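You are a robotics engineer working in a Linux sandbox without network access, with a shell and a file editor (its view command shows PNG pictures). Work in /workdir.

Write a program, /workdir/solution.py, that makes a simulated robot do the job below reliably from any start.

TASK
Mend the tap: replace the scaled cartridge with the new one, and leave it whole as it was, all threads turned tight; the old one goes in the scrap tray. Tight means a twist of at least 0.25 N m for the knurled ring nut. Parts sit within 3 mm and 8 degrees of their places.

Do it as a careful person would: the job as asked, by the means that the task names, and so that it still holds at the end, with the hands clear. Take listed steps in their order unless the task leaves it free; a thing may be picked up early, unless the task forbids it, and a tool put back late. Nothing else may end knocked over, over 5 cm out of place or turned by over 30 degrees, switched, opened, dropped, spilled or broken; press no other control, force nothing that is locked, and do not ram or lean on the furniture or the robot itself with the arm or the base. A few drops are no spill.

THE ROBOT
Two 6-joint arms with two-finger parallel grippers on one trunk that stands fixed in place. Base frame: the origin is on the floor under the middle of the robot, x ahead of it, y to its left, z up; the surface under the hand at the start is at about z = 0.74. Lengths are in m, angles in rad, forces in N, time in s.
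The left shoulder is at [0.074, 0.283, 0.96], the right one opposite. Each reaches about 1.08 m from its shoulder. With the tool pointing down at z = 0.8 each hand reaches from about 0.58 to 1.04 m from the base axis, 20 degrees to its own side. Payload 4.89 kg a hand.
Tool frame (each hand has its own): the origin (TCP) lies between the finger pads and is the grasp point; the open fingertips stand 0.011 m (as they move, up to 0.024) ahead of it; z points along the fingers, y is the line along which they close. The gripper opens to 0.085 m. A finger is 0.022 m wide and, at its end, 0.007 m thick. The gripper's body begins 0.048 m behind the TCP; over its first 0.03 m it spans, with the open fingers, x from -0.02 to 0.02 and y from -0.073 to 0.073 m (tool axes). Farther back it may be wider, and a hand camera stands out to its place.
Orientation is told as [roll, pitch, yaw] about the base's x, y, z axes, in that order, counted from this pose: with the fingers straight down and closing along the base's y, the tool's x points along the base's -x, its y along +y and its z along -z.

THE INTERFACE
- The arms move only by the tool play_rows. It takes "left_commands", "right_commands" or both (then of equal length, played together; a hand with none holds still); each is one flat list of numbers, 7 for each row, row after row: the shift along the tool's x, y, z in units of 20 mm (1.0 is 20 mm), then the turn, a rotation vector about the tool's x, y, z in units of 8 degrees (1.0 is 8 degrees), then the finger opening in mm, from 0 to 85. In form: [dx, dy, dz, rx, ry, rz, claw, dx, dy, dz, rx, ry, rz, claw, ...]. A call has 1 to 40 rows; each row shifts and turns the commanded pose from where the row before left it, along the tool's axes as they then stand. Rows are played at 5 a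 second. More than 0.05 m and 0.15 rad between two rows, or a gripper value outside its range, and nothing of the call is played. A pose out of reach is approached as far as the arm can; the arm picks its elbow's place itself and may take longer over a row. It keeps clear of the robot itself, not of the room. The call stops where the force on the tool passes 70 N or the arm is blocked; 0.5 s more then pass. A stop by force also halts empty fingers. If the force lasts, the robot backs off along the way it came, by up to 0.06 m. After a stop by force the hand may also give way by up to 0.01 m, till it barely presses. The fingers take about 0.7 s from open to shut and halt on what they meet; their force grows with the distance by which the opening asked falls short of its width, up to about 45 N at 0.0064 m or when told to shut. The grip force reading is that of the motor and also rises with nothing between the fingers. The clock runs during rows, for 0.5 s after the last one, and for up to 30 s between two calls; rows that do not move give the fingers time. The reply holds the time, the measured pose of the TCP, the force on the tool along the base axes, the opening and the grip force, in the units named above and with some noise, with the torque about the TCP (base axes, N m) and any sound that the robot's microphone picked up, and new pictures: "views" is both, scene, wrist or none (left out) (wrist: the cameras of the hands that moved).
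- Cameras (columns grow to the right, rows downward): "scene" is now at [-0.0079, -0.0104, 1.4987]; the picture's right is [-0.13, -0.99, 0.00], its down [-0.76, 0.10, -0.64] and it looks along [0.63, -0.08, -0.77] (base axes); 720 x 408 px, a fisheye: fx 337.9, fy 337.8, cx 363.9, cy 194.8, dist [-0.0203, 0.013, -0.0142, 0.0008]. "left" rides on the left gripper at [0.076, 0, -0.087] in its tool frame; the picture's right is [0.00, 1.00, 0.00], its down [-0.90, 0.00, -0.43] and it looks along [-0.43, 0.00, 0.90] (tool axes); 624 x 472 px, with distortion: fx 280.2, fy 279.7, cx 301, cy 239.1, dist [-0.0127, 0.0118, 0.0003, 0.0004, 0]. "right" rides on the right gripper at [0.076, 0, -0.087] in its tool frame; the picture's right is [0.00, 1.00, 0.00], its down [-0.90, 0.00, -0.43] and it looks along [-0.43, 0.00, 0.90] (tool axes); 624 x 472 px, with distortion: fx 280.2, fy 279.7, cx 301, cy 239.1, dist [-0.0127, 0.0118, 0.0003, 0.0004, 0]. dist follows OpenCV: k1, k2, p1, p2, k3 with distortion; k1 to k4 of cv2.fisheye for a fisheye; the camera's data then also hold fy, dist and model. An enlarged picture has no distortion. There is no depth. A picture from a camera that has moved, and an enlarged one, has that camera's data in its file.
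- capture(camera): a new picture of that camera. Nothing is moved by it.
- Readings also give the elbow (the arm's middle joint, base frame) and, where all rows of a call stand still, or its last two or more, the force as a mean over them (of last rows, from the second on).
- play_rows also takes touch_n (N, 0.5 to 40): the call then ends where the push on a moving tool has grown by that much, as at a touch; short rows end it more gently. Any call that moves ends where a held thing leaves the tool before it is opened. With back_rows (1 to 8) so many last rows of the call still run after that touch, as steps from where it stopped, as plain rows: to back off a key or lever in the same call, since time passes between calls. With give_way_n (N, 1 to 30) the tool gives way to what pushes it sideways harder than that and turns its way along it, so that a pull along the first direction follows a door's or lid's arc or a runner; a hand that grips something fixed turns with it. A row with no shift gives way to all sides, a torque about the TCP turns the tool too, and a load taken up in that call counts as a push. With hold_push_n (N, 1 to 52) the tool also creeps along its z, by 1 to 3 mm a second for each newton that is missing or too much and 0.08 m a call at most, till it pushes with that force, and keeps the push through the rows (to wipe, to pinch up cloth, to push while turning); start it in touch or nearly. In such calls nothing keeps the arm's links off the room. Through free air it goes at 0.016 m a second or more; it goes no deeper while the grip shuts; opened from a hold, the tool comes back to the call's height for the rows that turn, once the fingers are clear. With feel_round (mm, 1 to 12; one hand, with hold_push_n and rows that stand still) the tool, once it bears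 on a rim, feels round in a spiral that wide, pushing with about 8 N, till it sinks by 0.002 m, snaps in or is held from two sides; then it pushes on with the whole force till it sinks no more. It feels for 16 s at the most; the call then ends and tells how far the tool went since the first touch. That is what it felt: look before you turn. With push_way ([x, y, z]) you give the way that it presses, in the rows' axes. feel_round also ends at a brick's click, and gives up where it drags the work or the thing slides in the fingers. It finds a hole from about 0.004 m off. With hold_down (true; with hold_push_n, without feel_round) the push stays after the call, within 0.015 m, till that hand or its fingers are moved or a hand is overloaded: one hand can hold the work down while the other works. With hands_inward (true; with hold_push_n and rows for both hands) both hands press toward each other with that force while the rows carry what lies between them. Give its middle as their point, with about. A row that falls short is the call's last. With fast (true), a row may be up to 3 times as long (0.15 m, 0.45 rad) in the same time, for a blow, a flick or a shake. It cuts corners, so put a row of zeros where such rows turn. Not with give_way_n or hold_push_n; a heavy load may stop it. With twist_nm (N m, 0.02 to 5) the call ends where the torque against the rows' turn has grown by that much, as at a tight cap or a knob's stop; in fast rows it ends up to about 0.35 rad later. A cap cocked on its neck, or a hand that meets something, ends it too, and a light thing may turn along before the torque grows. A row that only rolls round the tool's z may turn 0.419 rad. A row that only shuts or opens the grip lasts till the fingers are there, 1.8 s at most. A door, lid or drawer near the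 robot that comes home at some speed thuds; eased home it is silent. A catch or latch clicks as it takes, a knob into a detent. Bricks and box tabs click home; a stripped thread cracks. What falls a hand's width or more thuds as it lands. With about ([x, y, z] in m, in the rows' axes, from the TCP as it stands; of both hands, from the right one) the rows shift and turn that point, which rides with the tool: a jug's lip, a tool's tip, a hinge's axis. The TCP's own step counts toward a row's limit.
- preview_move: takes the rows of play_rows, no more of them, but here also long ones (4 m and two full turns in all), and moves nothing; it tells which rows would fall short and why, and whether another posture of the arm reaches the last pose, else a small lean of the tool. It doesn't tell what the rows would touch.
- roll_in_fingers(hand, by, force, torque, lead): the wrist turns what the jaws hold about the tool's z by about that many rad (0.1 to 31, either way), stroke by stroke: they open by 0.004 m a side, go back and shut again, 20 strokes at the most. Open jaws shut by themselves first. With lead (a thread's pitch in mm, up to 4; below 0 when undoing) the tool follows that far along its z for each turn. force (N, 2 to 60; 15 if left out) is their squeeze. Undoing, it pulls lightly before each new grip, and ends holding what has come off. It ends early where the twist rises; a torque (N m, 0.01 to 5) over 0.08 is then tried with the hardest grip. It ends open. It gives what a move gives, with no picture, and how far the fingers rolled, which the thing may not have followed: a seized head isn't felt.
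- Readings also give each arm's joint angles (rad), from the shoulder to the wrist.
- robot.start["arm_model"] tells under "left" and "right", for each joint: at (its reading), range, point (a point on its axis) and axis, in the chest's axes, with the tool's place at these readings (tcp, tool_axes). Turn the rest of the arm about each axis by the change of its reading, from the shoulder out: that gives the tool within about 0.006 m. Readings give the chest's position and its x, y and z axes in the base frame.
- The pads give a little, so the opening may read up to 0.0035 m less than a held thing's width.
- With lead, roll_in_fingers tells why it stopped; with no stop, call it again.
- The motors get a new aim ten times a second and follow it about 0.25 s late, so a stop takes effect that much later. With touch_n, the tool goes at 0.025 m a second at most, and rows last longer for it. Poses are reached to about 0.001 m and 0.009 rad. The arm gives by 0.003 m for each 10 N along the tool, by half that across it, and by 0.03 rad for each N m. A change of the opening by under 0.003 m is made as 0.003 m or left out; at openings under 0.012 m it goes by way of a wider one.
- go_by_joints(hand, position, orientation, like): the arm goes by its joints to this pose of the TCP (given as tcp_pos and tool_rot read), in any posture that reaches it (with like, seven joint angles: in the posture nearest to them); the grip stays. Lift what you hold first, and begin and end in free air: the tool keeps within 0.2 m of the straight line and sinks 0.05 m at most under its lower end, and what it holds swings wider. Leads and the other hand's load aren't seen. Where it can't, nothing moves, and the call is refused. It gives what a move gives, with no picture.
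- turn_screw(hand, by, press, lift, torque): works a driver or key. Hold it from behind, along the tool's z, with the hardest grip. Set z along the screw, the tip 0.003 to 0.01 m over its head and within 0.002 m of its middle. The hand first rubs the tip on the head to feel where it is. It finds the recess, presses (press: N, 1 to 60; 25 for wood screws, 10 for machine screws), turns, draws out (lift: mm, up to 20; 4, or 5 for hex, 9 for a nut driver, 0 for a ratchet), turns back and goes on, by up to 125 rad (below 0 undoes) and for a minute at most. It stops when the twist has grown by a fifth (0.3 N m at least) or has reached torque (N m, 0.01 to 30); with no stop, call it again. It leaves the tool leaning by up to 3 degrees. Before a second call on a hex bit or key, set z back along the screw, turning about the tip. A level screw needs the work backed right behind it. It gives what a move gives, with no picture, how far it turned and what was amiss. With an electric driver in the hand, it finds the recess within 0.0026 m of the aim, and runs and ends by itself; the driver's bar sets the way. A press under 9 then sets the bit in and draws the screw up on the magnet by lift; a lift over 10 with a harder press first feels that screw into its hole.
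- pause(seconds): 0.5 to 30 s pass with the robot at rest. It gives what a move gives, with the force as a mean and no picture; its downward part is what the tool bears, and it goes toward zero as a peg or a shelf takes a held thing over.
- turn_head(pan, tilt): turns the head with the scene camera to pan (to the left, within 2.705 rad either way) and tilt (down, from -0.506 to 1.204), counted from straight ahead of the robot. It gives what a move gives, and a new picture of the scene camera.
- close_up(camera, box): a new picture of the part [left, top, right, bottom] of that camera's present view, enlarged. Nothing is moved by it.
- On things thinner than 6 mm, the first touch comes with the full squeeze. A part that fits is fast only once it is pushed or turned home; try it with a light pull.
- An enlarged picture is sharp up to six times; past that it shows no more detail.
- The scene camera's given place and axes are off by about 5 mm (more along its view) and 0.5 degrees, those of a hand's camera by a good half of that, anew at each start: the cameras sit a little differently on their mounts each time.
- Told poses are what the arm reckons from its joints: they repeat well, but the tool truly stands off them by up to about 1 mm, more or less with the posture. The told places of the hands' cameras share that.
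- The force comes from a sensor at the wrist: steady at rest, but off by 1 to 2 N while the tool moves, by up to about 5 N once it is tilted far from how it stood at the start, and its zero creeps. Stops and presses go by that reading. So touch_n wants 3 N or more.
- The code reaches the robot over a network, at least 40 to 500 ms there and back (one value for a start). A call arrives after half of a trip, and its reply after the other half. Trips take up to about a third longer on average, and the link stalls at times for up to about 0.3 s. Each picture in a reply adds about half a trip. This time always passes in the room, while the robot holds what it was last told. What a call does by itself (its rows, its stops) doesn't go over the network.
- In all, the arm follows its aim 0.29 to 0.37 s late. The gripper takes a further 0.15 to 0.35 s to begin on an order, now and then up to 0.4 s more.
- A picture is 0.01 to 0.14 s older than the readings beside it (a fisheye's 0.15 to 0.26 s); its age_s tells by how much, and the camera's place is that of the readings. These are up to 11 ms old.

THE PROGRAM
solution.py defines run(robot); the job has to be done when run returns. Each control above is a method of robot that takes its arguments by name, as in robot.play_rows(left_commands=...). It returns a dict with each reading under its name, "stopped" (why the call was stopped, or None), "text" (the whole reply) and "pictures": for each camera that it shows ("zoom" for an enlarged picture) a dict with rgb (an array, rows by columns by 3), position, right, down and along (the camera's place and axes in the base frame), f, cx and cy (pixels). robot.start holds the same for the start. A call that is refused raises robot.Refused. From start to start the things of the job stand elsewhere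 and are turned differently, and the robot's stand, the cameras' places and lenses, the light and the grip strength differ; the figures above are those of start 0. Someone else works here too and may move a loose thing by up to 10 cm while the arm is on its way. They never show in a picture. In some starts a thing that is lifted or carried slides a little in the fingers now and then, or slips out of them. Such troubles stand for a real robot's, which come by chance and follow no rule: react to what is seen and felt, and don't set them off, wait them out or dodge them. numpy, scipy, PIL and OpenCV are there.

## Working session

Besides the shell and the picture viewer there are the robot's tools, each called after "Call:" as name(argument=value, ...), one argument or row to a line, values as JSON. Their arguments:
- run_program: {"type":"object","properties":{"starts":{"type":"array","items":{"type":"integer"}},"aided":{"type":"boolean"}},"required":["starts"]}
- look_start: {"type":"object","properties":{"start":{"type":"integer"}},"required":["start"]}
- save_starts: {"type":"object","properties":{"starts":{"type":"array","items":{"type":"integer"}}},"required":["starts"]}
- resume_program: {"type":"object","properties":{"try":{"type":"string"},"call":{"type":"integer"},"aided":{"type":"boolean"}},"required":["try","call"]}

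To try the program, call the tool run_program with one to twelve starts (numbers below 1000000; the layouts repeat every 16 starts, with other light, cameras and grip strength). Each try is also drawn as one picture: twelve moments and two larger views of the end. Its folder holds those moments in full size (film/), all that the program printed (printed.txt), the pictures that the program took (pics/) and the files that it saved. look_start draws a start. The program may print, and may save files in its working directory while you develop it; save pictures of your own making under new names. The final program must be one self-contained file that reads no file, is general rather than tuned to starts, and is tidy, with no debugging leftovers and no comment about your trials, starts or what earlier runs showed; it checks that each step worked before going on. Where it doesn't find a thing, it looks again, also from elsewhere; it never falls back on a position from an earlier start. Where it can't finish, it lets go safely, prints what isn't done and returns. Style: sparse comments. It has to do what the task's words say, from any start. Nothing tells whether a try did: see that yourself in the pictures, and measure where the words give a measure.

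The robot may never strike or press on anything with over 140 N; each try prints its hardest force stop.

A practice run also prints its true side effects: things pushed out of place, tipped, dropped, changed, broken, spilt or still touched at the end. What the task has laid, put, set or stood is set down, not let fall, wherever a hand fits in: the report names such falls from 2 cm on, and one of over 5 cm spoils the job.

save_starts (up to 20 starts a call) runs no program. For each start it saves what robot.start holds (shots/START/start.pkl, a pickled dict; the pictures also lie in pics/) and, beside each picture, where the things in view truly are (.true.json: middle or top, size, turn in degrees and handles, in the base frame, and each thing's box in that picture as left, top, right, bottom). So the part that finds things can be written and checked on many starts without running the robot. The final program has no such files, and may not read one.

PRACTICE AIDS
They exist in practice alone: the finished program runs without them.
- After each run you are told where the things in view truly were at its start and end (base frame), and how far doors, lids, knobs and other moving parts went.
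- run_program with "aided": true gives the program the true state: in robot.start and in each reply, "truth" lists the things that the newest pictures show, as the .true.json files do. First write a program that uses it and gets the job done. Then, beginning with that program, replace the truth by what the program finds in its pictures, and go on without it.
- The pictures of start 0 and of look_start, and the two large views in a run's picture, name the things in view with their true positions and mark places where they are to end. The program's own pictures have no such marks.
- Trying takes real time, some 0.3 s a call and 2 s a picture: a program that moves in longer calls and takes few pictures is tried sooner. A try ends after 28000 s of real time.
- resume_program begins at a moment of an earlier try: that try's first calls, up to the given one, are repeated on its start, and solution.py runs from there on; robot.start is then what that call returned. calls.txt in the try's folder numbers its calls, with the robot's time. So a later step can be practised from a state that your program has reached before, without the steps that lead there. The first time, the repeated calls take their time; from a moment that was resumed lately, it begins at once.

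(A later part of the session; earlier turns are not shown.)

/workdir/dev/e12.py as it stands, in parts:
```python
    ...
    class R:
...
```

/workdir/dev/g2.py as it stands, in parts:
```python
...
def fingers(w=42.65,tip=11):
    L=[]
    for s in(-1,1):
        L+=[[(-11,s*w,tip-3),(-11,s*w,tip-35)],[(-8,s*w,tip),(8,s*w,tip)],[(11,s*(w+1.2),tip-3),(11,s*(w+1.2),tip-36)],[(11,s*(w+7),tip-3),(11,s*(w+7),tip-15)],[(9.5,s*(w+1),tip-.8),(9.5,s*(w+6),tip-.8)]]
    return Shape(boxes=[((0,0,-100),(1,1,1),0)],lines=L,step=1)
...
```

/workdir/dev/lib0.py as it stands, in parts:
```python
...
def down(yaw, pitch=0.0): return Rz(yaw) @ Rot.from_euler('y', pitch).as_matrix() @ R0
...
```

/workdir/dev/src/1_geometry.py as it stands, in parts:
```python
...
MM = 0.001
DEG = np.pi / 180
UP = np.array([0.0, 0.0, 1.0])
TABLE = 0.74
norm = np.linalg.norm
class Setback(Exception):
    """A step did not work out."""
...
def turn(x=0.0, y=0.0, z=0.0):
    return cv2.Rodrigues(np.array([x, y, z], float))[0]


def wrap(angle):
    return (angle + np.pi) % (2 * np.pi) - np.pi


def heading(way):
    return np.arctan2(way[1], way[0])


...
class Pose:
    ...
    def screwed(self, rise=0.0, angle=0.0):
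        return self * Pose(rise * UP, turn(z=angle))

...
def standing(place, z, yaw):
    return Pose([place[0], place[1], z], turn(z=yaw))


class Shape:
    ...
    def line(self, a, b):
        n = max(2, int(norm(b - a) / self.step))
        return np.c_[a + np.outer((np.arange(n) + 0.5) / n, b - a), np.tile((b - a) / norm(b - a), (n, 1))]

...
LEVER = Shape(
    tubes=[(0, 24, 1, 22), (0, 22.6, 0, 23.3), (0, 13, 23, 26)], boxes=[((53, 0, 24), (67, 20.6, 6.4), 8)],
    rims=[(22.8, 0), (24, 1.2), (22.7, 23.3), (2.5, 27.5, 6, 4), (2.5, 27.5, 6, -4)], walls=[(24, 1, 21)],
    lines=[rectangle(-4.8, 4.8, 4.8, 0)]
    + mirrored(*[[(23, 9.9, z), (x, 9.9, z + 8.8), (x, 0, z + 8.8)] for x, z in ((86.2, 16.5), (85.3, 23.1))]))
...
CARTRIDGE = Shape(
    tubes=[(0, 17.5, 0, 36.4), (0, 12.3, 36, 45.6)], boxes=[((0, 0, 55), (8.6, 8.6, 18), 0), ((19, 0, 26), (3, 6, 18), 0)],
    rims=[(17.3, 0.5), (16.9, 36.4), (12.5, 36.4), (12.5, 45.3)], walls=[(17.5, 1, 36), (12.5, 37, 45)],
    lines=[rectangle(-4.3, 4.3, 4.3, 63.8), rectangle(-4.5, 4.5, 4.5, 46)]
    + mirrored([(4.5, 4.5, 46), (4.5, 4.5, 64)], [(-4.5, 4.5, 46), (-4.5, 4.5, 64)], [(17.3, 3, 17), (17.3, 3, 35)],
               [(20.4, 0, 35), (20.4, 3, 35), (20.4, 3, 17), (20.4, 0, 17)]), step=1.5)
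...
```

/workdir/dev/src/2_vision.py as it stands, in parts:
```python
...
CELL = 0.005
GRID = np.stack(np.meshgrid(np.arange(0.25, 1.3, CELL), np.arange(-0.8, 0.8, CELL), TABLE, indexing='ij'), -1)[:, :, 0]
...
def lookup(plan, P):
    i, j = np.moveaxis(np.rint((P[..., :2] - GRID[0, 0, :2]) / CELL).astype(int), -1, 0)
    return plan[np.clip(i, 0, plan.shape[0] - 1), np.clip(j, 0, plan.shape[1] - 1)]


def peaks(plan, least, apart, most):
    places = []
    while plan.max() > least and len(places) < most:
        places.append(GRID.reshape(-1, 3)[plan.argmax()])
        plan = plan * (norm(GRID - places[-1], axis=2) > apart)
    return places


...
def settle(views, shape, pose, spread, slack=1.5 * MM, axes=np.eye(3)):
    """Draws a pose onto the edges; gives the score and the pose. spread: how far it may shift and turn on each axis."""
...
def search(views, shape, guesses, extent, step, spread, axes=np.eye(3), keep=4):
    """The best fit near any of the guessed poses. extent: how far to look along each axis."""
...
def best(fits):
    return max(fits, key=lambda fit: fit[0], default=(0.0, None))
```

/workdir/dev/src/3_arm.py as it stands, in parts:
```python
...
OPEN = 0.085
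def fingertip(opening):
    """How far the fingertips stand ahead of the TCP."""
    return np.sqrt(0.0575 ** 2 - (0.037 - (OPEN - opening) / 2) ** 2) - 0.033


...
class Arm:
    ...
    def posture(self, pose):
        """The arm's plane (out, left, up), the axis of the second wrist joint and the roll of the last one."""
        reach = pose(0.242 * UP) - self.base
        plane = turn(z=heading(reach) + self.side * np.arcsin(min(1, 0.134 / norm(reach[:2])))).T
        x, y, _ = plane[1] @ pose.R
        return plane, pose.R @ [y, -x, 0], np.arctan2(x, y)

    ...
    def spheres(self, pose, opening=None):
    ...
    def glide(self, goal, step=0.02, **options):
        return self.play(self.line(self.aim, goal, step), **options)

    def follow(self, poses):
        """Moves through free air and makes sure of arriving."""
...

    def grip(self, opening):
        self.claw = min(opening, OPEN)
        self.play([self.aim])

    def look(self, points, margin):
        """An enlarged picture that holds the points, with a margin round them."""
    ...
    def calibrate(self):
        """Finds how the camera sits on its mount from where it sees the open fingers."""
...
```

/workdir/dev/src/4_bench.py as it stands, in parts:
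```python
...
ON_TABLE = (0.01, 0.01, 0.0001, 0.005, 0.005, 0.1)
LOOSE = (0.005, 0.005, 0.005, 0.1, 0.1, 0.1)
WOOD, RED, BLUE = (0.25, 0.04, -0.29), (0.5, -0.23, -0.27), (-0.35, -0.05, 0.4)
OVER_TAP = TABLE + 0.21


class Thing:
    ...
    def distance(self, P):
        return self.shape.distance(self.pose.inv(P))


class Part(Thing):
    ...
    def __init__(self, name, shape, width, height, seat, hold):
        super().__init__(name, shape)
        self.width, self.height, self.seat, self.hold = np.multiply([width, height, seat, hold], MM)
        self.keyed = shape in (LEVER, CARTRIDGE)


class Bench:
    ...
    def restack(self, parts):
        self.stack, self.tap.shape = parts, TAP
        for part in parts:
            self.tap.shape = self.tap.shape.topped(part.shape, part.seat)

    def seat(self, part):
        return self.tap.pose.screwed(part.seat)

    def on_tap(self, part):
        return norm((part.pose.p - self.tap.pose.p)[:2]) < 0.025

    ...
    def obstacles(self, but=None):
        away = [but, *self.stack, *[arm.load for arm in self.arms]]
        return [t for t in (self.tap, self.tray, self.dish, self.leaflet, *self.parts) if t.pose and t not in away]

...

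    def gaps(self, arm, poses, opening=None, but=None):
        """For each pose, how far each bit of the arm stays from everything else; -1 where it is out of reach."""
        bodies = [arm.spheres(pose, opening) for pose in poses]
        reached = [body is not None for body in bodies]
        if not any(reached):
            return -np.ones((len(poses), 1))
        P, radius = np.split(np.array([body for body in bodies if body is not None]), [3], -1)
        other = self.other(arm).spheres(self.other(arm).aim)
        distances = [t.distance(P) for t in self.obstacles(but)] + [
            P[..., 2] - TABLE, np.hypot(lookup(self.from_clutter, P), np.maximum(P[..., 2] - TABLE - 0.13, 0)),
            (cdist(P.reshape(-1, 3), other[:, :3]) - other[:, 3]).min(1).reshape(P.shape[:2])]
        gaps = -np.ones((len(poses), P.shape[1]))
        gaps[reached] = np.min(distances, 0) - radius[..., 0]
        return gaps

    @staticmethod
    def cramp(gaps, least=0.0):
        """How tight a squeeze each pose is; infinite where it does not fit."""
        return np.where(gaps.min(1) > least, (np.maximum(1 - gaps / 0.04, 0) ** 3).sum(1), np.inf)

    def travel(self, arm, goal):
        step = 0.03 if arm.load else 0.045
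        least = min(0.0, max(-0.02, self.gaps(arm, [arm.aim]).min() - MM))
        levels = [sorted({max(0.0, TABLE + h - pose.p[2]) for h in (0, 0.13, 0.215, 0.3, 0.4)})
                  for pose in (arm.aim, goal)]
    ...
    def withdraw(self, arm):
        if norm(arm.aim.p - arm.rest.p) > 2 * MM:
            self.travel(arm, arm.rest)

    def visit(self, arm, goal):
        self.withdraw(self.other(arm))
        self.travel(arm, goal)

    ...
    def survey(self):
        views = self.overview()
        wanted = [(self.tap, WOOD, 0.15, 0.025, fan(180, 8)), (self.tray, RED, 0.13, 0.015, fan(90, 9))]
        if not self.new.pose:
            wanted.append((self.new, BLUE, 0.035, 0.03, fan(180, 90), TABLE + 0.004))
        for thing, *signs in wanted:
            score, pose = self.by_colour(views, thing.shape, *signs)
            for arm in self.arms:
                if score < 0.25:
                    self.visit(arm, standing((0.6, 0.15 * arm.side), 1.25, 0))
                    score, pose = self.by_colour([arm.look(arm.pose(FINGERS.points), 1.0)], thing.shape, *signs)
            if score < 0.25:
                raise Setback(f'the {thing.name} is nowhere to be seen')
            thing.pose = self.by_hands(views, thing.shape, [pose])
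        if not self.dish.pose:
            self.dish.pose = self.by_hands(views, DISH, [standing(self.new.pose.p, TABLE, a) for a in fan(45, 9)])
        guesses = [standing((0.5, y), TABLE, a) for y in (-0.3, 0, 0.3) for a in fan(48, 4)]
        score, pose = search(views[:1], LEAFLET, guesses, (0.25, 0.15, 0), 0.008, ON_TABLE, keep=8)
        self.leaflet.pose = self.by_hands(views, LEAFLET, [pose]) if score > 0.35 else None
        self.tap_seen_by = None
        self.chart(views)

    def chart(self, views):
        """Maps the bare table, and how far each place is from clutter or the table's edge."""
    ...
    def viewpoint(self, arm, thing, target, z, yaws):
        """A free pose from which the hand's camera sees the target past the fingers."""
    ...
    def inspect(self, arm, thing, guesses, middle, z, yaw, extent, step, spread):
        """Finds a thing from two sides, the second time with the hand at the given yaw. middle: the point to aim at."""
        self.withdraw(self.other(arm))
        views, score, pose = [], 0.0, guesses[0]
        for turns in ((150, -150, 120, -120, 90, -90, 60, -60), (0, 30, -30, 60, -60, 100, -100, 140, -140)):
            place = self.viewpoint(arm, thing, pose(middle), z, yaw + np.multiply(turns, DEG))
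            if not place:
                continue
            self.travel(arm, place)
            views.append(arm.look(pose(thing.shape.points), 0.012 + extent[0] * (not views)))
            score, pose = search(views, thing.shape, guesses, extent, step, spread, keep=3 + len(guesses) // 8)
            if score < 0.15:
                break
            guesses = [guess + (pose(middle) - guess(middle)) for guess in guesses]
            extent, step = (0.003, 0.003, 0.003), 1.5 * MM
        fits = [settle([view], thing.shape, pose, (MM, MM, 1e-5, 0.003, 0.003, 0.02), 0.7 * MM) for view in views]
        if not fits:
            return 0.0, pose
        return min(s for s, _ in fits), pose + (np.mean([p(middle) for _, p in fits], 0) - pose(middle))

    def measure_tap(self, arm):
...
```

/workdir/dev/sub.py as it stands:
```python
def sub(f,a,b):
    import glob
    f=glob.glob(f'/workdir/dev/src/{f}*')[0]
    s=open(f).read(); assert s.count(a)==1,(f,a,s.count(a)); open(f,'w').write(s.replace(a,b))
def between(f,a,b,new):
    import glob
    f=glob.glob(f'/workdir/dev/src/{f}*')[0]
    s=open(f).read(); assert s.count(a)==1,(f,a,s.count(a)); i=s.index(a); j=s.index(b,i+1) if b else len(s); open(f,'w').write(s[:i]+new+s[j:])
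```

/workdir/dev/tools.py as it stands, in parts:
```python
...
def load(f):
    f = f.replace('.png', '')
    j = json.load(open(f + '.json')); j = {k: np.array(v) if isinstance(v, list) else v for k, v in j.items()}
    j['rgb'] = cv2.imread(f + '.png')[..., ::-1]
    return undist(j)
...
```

```bash
cd /workdir/dev/src && PYTHONPATH=/workdir/dev python - <<'EOF'
from sub import *
sub(3,"""    def grip(self, opening):""","""    def press(self, force, lowest):
        \"\"\"Presses down with the force, or until the TCP is that low.\"\"\"
        for _ in range(4):
            if self.push < force - 3 and self.pose.p[2] > lowest:
                self.glide(self.aim + (self.push - force) / 2300 * UP, 0.0025)

    def ease(self):
        self.glide(self.aim + (self.pose.p[2] - self.aim.p[2]) * UP, 0.01)

    def grip(self, opening):""")
between(4,"    def gaps(self","    @staticmethod\n    def cramp","""    def gaps(self, arm, poses, opening=None, but=None, alone=False):
        \"\"\"For each pose, how far each bit of the arm stays from everything else; -1 where it is out of reach.\"\"\"
        bodies = [arm.spheres(pose, opening) for pose in poses]
        reached = [body is not None for body in bodies]
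        if not any(reached):
            return -np.ones((len(poses), 1))
        P, radius = np.split(np.array([body for body in bodies if body is not None]), [3], -1)
        distances = [thing.distance(P) for thing in self.obstacles(but)] + [P[..., 2] - TABLE]
        distances.append(np.hypot(lookup(self.from_clutter, P), np.maximum(P[..., 2] - TABLE - CLUTTER, 0)))
        other = None if alone else self.other(arm).spheres(self.other(arm).aim)
        if other is not None:
            distances.append((cdist(P.reshape(-1, 3), other[:, :3]) - other[:, 3]).min(1).reshape(P.shape[:2]))
        gaps = -np.ones((len(poses), P.shape[1]))
        gaps[reached] = np.min(distances, 0) - radius[..., 0]
        return gaps

""")
sub(4,"OVER_TAP = TABLE + 0.21\n","OVER_TAP = TABLE + 0.203\nCLUTTER = 0.13  # the height allowed for things of unknown shape\n")
sub(4,"""            guesses = [guess + (pose(middle) - guess(middle)) for guess in guesses]
""","""            guesses = [pose] + [guess + (pose(middle) - guess(middle)) for guess in guesses]
""")
sub(4,"""        fits = [settle([view], thing.shape, pose, (MM""","""        if views and thing.shape is CARTRIDGE:
            pose = best(settle(views, CARTRIDGE, pose.screwed(angle=a), spread) for a in fan(180, 30))[1]
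        fits = [settle([view], thing.shape, pose, (MM""")
sub(4,"        self.chart(views)\n","        self.chart(views)\n        self.views = views\n")
sub(4,"        self.keyed = shape in (LEVER, CARTRIDGE)\n","        self.keyed = shape in (LEVER, CARTRIDGE)\n        self.middle = min(self.height / 2, 0.025) * UP\n"+'''
    def resting(self, place, level, R):
        """Its pose when it lies that way round on a level, with its middle over the place."""
        return Pose([*(place - R @ self.middle)[:2], level - (self.shape.edges[:, :3] @ R[2]).min()], R)

    def attitudes(self):
        """The ways round in which it can come to rest."""
        if self.shape is LEVER:
            sides = [turn(y=8 * DEG) @ turn(x=a * DEG) for a in (-90, 90)]
            return [turn(z=a) @ R for R in (np.eye(3), turn(y=183 * DEG), *sides) for a in fan(180, 8)]
        if self.shape is CARTRIDGE:
            sides = [turn(y=90 * DEG) @ turn(z=a * DEG) for a in (150, 180, 210)]
            return [turn(z=a) @ R for R in (np.eye(3), *sides) for a in fan(180, 10)]
        return [np.eye(3), turn(y=np.pi)] + [turn(z=a) @ turn(y=90 * DEG) for a in fan(180, 10)]
''')
open('4_bench.py','a').write('''
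    def locate(self, arm, part, yaw):
        if part in self.stack:
            self.measure_tap(arm)
            part.pose = self.seat(part)
            return
        guesses = [part.pose.screwed(angle=a) for a in fan(42 * part.keyed, 7)]
        score, pose = self.inspect(arm, part, guesses, part.middle, self.over(part), yaw, (0.02, 0.02, 0), 0.002, LOOSE)
        if score < 0.22:
            raise Setback(f'the {part.name} is not where it was last seen')
        part.pose = pose if pose.tilt > 4 * DEG else standing(pose(part.middle), pose.p[2], pose.yaw)

    def over(self, part):
        return min(part.pose(part.shape.points)[:, 2].max() + 0.055, OVER_TAP + 0.02)

    def glance(self, arm, thing):
        """The thing's pose from a single picture, or None unless it is about where it should be."""
        view = arm.look(thing.pose(thing.shape.points), 0.02)
        score, pose = search([view], thing.shape, [thing.pose], (0.012, 0.012, 0), 0.002, ON_TABLE)
        return pose if score > 0.18 else None

    def changes(self, part):
        """Places where the table has changed since the start, other than by the parts that were put down."""
        plan = 0
        for before, now in zip(self.first_views, self.views):
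            change = np.subtract(*[np.log(cv2.GaussianBlur(v.rgb, (0, 0), 1.5) + 25.0) for v in (before, now)])
            plan += now.plan(norm(change - np.median(change, (0, 1)), axis=2) > 0.2, 0.015)
        plan = ndimage.gaussian_filter(plan, 0.015 / CELL)
        for other in self.obstacles(part):
            if other in self.parts:
                plan *= other.distance(GRID + 0.015 * UP) > 0.02
        return peaks(plan * (norm(GRID[..., :2], axis=2) < 1.15), 0.25, 0.07, 6)

    def seek(self, part):
        """Finds a part that has been moved or has fallen, whichever way round it lies."""
        round_tap = [self.tap.pose(turn(z=a) @ [0.07, 0, 0]) for a in fan(180, 60)]
        for place in [*self.changes(part), self.tap.pose.p, part.pose.p, *round_tap, self.tray.pose.p, self.dish.pose.p]:
            level = TABLE + 0.025 * (self.tap.distance(np.array([[*place[:2], TABLE]]))[0] < MM)
            guesses = [part.resting(place, level, R) for R in part.attitudes()]
            extent, z = (0.036, 0.036, 0), level + 0.11
            if place is self.tap.pose.p:
                guesses = [self.seat(part).screwed(0.018, a) for a in fan(30 * part.keyed, 10)]
                extent, z = (0.009, 0.009, 0.021), OVER_TAP + 0.02 * (part.seat + part.height > 0.145)
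            for arm in sorted(self.arms, key=lambda arm: norm(arm.base - place)):
                yaw = heading(place - arm.base)
                if self.viewpoint(arm, part, guesses[0](part.middle), z, yaw + np.array(fan(60, 30))):
                    score, pose = self.inspect(arm, part, guesses, part.middle, z, yaw, extent, 0.003, LOOSE)
                    others = [p for p in self.obstacles(part) if p in self.parts]
                    if score > 0.25 and all(norm(p.pose(p.middle) - pose(part.middle)) > 0.025 for p in others):
                        part.pose = pose
                        return
                    break
        raise Setback(f'the {part.name} is lost')
''')
EOF
cat > 5_job.py <<'EOF'


# The repair

THREAD = 0.002 / (2 * np.pi)  # the nut's travel for each radian
STROKE = 300 * DEG
TIGHT = 0.45


class Repair(Bench):

    # Taking hold

    def grips(self, part):
        """Ways to take the part from above: the hand's pose, the width between the fingers and a cost."""
        pose, width = part.pose, part.width
        if part in self.stack:
            frames = [(pose.screwed(part.hold), 0)]
        elif abs(pose.tilt - 90 * DEG) > 45 * DEG:
            top = Pose(part.hold * UP) if pose.tilt < 90 * DEG else Pose((part.height - 0.025) * UP, turn(x=np.pi))
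            turns = [a for a in fan(180, 30) if not part.keyed or abs(np.sin(a)) < 0.6]
            frames = [((pose * top).screwed(angle=a), 6 * abs(np.sin(a)) * part.keyed) for a in turns]
        else:
            middle = pose((0.013 if part is self.lever else 0.01) * UP) + 0.008 * UP
            yaw, width = (heading(pose.R[:, 0]), part.height) if part is self.lever else (heading(pose.R[:, 2]), width)
            frames = [(Pose(middle, turn(z=yaw + a)), 3 * a) for a in (0, np.pi)]
        leans = fan(0 if part in self.stack else 45, 15)
        return [(frame * Pose(0.005 * abs(lean) * UP, turn(y=lean)), width, cost + 25 * abs(lean))
                for frame, cost in frames for lean in leans]

    @staticmethod
    def delivers(arm, held, goals):
        return held.tilt < 12 * DEG and (not goals or any(arm.links(goal * held.inv) is not None for goal in goals))

    def choose_grip(self, part, goals, arms):
        grips, options = self.grips(part), []
        for arm, spare in product(arms, (0.02, 0.008)):
            hands = [hand for hand, _, _ in grips]
            cramps = sum(self.cramp(self.gaps(arm, poses, grips[0][1] + spare, part, alone=True))
                         for poses in (hands, [self.before(hand) for hand in hands]))
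            for (hand, width, cost), cramp in zip(grips, cramps):
                cost += cramp + 8 * (spare < 0.02) + 12 * (not self.delivers(arm, hand.inv * part.pose, goals))
                cost += 0.5 * abs(arm.posture(hand)[2]) + 20 * norm((hand.p - arm.base)[:2])
                options.append((cost, arm, hand, width, spare))
        cost, *choice = min(options, key=lambda option: option[0])
        if np.isinf(cost):
            raise Setback(f'no hand can get at the {part.name}')
        return choice

    @staticmethod
    def before(hand):
        """Where the hand stands before it goes straight to this pose, and after it has left it."""
        return hand.screwed(np.clip(OVER_TAP - hand.p[2], 0.028, 0.067))

    def pick(self, part, goals):
        if part in self.stack:
            part.pose = self.seat(part)
        arm, hand, width, spare = self.choose_grip(part, goals, self.arms)
        arm.claw = width + spare
        self.locate(arm, part, hand.yaw)
        arm, hand, width, spare = self.choose_grip(part, goals, [arm])
        arm.claw = width + spare
        self.travel(arm, self.before(hand))
        if arm.glide(hand, 0.005, touch_n=6):
            raise Setback(f'the fingers met something on their way to the {part.name}')
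        fitted = self.on_tap(part)
        arm.grip(0 if fitted else width - 0.005)
        if abs(arm.opening - width) > 0.0036:
            raise Setback(f'the fingers missed the {part.name}')
        if fitted and part is self.nut:
            self.unscrew(arm)
        elif fitted:
            self.pull_off(arm, part)
        self.restack([p for p in self.stack if p is not part])
        arm.load, arm.held = part, hand.inv * part.pose
        arm.claw = width - 0.005
        if fitted:
            self.let_up(self.other(arm))
        arm.glide(arm.aim + (self.before(hand).p[2] - arm.aim.p[2]) * UP, 0.012)
        return arm

    def hold_down(self, helper):
        """Presses the tap's base onto the table with shut fingers."""
        helper.claw = 0.0
        tips = [self.tap.pose.screwed(0.03, a) * Pose([-0.05, 0, 0], turn(y=-lean * DEG))
                for a in fan(180, 15) for lean in (30, 40)]
        poses = [tip.screwed(fingertip(0) + 0.005, roll) for tip in tips for roll in fan(90, 45)]
        cramps = sum(self.cramp(self.gaps(helper, [pose.screwed(back) for pose in poses])) for back in (0, 0.06))
        if np.isinf(cramps.min()):
            raise Setback('the other hand cannot get at the tap')
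        pose = poses[cramps.argmin()]
        self.travel(helper, pose.screwed(0.06))
        if not (helper.glide(pose, 0.005, touch_n=6) or helper.glide(pose + -0.016 * UP, 0.003, touch_n=6)):
            raise Setback("the other hand did not meet the tap's base")
        helper.glide(helper.aim + -0.008 * UP, 0.003)

    def let_up(self, helper):
        if helper.claw == 0:
            helper.glide(helper.aim + 0.015 * UP)
            helper.glide(helper.aim.screwed(0.06), 0.03)
            self.withdraw(helper)
            helper.claw = OPEN

    def pull_off(self, arm, part):
        self.hold_down(self.other(arm))
        start = arm.aim
        arm.glide(start + 0.018 * UP, 0.0015)
        if arm.push < -7:
            arm.glide(start, 0.003)
            raise Setback(f'the {part.name} did not come off')
        if arm.opening < part.width - 0.005:
            raise Setback(f'the fingers slid off the {part.name}')

    def regrip(self, arm, roll):
        """Takes the nut anew by its flats, with the wrist wound to about that roll; gives the push read meanwhile."""
        arm.grip(self.nut.width + 0.014)
        arm.roll(np.round((roll - arm.posture(arm.aim)[2]) / (30 * DEG)) * 30 * DEG)
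        idle = arm.push
        arm.grip(0)
        if abs(arm.opening - self.nut.width) > 0.0036:
            raise Setback('the fingers missed the ring nut')
        return idle

    def unscrew(self, arm):
        for _ in range(8):
            idle = self.regrip(arm, -STROKE / 2)
            turned = arm.aim.screwed(THREAD * STROKE, STROKE)
            arm.roll(STROKE, THREAD * STROKE + 0.003)
            if arm.push > idle - 3 and not arm.glide(turned + 0.012 * UP, 0.002, touch_n=5):
                return
            arm.glide(turned)
        raise Setback('the ring nut did not come off')

    def check_load(self, arm):
        """Looks at how the part sits in the fingers now."""
        part = arm.load
        view = arm.look((arm.pose * arm.held)(part.shape.points), 0.012)
        spins = fan(20, 10) if part.shape is CARTRIDGE else [0]
        guesses = [(arm.aim * Pose(R=turn(y=lean)) * arm.held).screwed(angle=a) for lean in fan(20, 5) for a in spins]
        score, pose = search([view], part.shape, guesses, (0.01, 0, 0.012), MM,
                             (0.005, 0.0005, 0.005, 0.01, 0.1, 0.1), arm.aim.R, keep=8)
        seen = Pose(arm.pose.p, arm.aim.R).inv * pose
        slid = arm.held.inv * seen
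        if score > 0.22 and (norm(slid(part.middle) - part.middle) > 1.5 * MM or norm(slid.rotvec) > 2.5 * DEG):
            arm.held = seen

    def hand_over(self, giver):
        """Lets the other hand take a part by its top; gives the hand that has it afterwards."""
        taker, part = self.other(giver), giver.load
        self.check_load(giver)
        top, width = ([0.055, 0, 0.032], 0.022) if part is self.lever else (max(part.hold, 0.031) * UP, part.width)
        crossed = heading(giver.held.R[1]) * (part is not self.lever)
        options = []
        for spin, roll in product((0, np.pi), fan(180, 15)):
            grip = Pose(top, turn(z=crossed + spin))
            right = Pose([0.56, 0.02, 1.17], turn(z=45 * DEG) @ turn(y=-90 * DEG) @ turn(z=roll))
            give = right if giver.side < 0 else right * (giver.held * grip).inv
            take = give * giver.held * grip
            left = take if giver.side < 0 else give
            if min(self.gaps(giver, [give, give.screwed(0.07)], alone=True).min(),
                   self.gaps(taker, [take, take.screwed(0.07)], alone=True).min()) > 0.01:
                a, b = giver.spheres(give), taker.spheres(take, width + 0.012)
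                if (cdist(b[:, :3], a[:, :3]) - a[:, 3] - b[:, 3:]).min() > -0.002:
                    cost = 10 * abs(left.R[0, 2] - left.R[1, 2]) - 10 * left.R[2, 2]
                    options.append((cost + abs(giver.posture(give)[2]) + abs(taker.posture(take)[2]), give, take, grip))
        if not options:
            return giver
        _, give, take, grip = min(options, key=lambda option: option[0])
        self.visit(giver, give)
        taker.claw = width + 0.012
        self.travel(taker, take.screwed(0.07))
        self.check_load(giver)
        take = give * giver.held * grip
        taker.glide(take.screwed(0.07))
        if taker.glide(take, 0.005, touch_n=6):
            raise Setback('the hands met')
        taker.grip(width - 0.005)
        if abs(taker.opening - width) > 0.0036:
            raise Setback(f'the other hand missed the {part.name}')
        giver.load, taker.load, taker.held = None, part, grip.inv
        giver.grip(giver.opening + 0.012)
        giver.glide(give.screwed(0.07))
        taker.glide(take.screwed(0.07))
        self.withdraw(giver)
        return taker

    # Putting down

    def lower(self, arm, goal):
        """Lowers the held part toward a pose until it touches; gives how far above that pose it stands."""
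        hand = goal * arm.held.inv
        arm.follow(arm.line(arm.aim, hand + (arm.aim.p[2] - hand.p[2]) * UP, 0.02))
        touched = arm.glide(hand + -0.012 * UP, 0.003, touch_n=4)
        if not touched:
            raise Setback(f'the {arm.load.name} met nothing to stand on')
        return arm.pose.p[2] - hand.p[2]

    def release(self, arm):
        part, arm.load = arm.load, None
        part.pose = arm.pose * arm.held
        arm.grip(arm.opening + 0.016)
        arm.glide(self.before(arm.aim))

    def set_down(self, arm, goal):
        part = arm.load
        self.check_load(arm)
        if self.lower(arm, goal) > 0.007:
            raise Setback(f'something was in the way of the {part.name}')
        self.release(arm)
        part.pose = goal
        if not self.glance(arm, part):
            raise Setback(f'the {part.name} did not stay as it was put')

    def handy(self, arm):
        """For each place on the table, the share of its surroundings where this arm can take a thing from above."""
        places = GRID[2::5, 2::5]
        poses = [standing(p, TABLE + 0.04, heading(p - arm.base)) for p in places.reshape(-1, 3)]
        free = [links is not None and (not self.leaflet.pose or min(self.leaflet.distance(links[:, :3]) - links[:, 3]) > 0.025)
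                for links in map(arm.links, poses)]
        free = np.kron(np.reshape(free, places.shape[:2]), np.ones((5, 5))) * (self.from_clutter > 0.06)
        return ndimage.gaussian_filter(free, 0.05 / CELL) * free

    def park(self, arm, takers=()):
        """Sets the held part down on a free place; takers: the arms of which one must get at it there."""
        part = arm.load
        self.withdraw(self.other(arm))
        handy = np.minimum(self.handy(arm), np.max([self.handy(taker) for taker in takers or [arm]], 0))
        room = np.min([thing.distance(GRID + 0.004 * UP) for thing in self.obstacles()], 0)
        merit = 2 + handy + 8 * np.minimum(room, 0.08) - 1.5 * norm((GRID - arm.aim.p)[..., :2], axis=2)
        upright = arm.held.tilt < 50 * DEG
        attitudes = [turn(z=self.tap.pose.yaw + a) for a in fan(180, 30)] if upright else [
            turn(z=a - 90 * DEG * arm.side) @ arm.held.R for a in fan(180, 30)]
        if upright and not part.keyed:
            attitudes = [R @ turn(z=arm.held.yaw) for R in attitudes]
        options = []
        for place in peaks(merit * (handy > 0) * (room > 0.05), 0.1, 0.025, 25):
            goals = [part.resting(place, TABLE, R) for R in attitudes]
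            hands = [goal * arm.held.inv + 0.004 * UP for goal in goals]
            cramps = sum(self.cramp(self.gaps(arm, [hand + rise * UP for hand in hands])) for rise in (0, 0.06))
            costs = 0.1 * cramps + 0.03 * np.arange(len(goals)) - lookup(merit, place)
            options.append((costs.min(), goals[costs.argmin()]))
        cost, goal = min(options, key=lambda option: option[0], default=(np.inf, None))
        if np.isinf(cost):
            raise Setback(f'there is no free place for the {part.name}')
        self.travel(arm, goal * arm.held.inv + 0.03 * UP)
        self.set_down(arm, goal)

    def fetch(self, part, goals=()):
        """Gets the part, by its top, into a hand that can bring it to one of the goals."""
        for _ in range(4):
            arm = next((arm for arm in self.arms if arm.load is part), None) or self.pick(part, goals)
            if self.delivers(arm, arm.held, goals) and norm(arm.held(part.middle)[:2]) < 0.012:
                return arm
            if arm.held.tilt > 50 * DEG:
                arm = self.hand_over(arm)
            self.park(arm, [a for a in self.arms if self.delivers(a, Pose(-part.hold * UP), goals)])
        raise Setback(f'the {part.name} could not be taken the right way up')

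    # The steps

    def take_off(self, part):
        self.park(self.fetch(part))

    def tray_places(self):
        spots = sorted(product((0, -0.02, 0.02, -0.038, 0.038), (0, -0.015, 0.015, -0.028, 0.028)), key=norm)
        return [standing(self.tray.pose([x, y, 0]), TABLE + 0.004, a) for x, y in spots for a in fan(180, 45)]

    def scrap(self, part):
        arm = self.fetch(part, [goal + 0.07 * UP for goal in self.tray_places()])
        self.withdraw(self.other(arm))
        hands = [goal * arm.held.inv for goal in self.tray_places()]
        costs = sum(self.cramp(self.gaps(arm, [hand + rise * UP for hand in hands])) for rise in (0.005, 0.07))
        choice = np.argmin(costs + [abs(wrap(hand.yaw - arm.aim.yaw)) for hand in hands])
        self.travel(arm, hands[choice] + 0.07 * UP)
        tray = self.glance(arm, self.tray)
        if not tray:
            raise Setback('the scrap tray is not where it was last seen')
        self.set_down(arm, self.tray_places()[choice])

    def offer(self, arm, part):
        """Brings the held part over the tap and lowers it until it has started into its place."""
        for attempt in range(3):
            yaw = heading(arm.posture(self.seat(part))[0][0]) + STROKE / 2 if part is self.nut else self.tap.pose.yaw
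            spin = 0 if part.keyed else yaw + arm.held.yaw - self.tap.pose.yaw
            hand = self.seat(part).screwed(angle=spin) * arm.held.inv
            self.visit(arm, hand + (OVER_TAP - hand.p[2]) * UP)
            seen = self.tap_seen_by is arm and not attempt and self.glance(arm, self.tap)
            if not seen or norm(seen.p - self.tap.pose.p) > 0.004:
                self.measure_tap(arm)
                self.travel(arm, hand + (OVER_TAP - hand.p[2]) * UP)
            self.check_load(arm)
            if self.lower(arm, self.seat(part).screwed(angle=spin)) < 0.0125:
                return
            arm.glide(arm.aim + (OVER_TAP - arm.aim.p[2]) * UP)
        raise Setback(f'the {part.name} does not go onto the tap')

    def push_home(self, arm, part):
        """Pushes the held part down; a cartridge is turned to and fro until its lug finds the slot."""
        start, home = arm.aim, self.seat(part).p[2]
        for a in fan(12, 3) if part is self.new else [0]:
            if a:
                arm.glide(start.screwed(angle=a))
            arm.press(22, home - arm.held.p[2] - 0.002)
            high = (arm.pose * arm.held).p[2] - home
            arm.ease()
            if high < 0.004:
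                break

    def screw_on(self, arm):
        turned = 0.0
        for _ in range(8):
            before = arm.posture(arm.pose)[2]
            angle = -min(STROKE, before + 160 * DEG)
            arm.glide(arm.aim + -0.002 * UP)
            stopped = arm.roll(angle, THREAD * angle, 0.25, twist_nm=0.2)
            turned += before - arm.posture(arm.pose)[2]
            if stopped:
                break
            arm.ease()
            self.nut.pose, arm.load = self.seat(self.nut), None
            self.regrip(arm, STROKE / 2)
        if not stopped or turned < 2 * np.pi:
            raise Setback('the ring nut did not run down its thread')
        self.regrip(arm, 0)
        idle = arm.twist
        for _ in range(20):
            arm.roll(-1.5 * DEG)
            if arm.twist - idle > TIGHT:
                arm.load = self.nut
                return
        raise Setback('the ring nut does not come tight')

    def prove_seat(self, arm, part):
        """Presses on the part's top with the fingertips and checks that it is all the way down."""
        arm.claw = 0.0 if part.keyed else 0.03
        top = self.seat(part).p[2] + part.height + fingertip(arm.claw)
        hand = standing(self.tap.pose.p, top, arm.aim.yaw)
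        arm.glide(hand + 0.012 * UP)
        arm.grip(arm.claw)
        arm.glide(hand + -0.006 * UP, 0.003, touch_n=4)
        if part is not self.nut:
            arm.press(25 if part is self.new else 45, top - 0.004)
        high = arm.pose.p[2] - top
        arm.glide(hand + max(0.006, OVER_TAP - top) * UP)
        arm.grip(0.07)
        if abs(high) > 0.0027:
            raise Setback(f'the {part.name} is not seated')

    def fit(self, part):
        goals = [self.seat(part).screwed(OVER_TAP - TABLE - part.seat - part.hold, a)
                 for a in fan(0 if part.keyed else 180, 90)]
        if not any(arm.load for arm in self.arms):
            arm = self.choose_grip(part, goals, self.arms)[0]
            if self.tap_seen_by is not arm and self.delivers(arm, Pose(-part.hold * UP), goals) and not self.on_tap(part):
                self.measure_tap(arm)
        arm = self.fetch(part, goals)
        self.offer(arm, part)
        if part is self.nut:
            self.screw_on(arm)
        else:
            self.push_home(arm, part)
        self.release(arm)
        self.prove_seat(arm, part)
        self.restack([*self.stack, part])
        self.measure_tap(arm)

    def back_out(self):
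        """After a setback: frees the hands from whatever they touch, keeping hold only of a loose part."""
        for arm in sorted(self.arms, key=lambda arm: -arm.opening):
            if norm(arm.aim.p - arm.rest.p) > 2 * MM:
                if not arm.load and arm.opening > 0.01:
                    arm.ease()
                    arm.grip(arm.opening + 0.012)
                arm.glide(self.before(arm.aim))

    def prepare(self):
        self.robot.turn_head(pan=0, tilt=0.8)
        for arm in self.arms:
            arm.follow(arm.line(arm.aim, arm.rest, 0.045))
            for a in (40, -40):
                if arm.calibrate():
                    break
                arm.glide(arm.rest.screwed(angle=a * DEG))
            if arm.aim is not arm.rest:
                arm.glide(arm.rest)

    def work(self):
        self.prepare()
        self.survey()
        steps = [(self.take_off, p) for p in (self.lever, self.dome, self.nut)] + [(self.scrap, self.old)]
        steps += [(self.fit, p) for p in (self.new, self.nut, self.dome, self.lever)]
        for step, part in steps:
            for attempt in range(4):
                try:
                    if attempt:
                        self.back_out()
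                        self.survey()
                        if part in self.obstacles():
                            self.seek(part)
                    if step != self.fit or part not in self.stack:
                        step(part)
                    break
                except Setback as setback:
                    print(f'Setback: {setback}')
            else:
                print('Not done')
                return
        for arm in self.arms:
            self.withdraw(arm)


def run(robot):
    Repair(robot).work()
EOF
```

```text
(no output)
```

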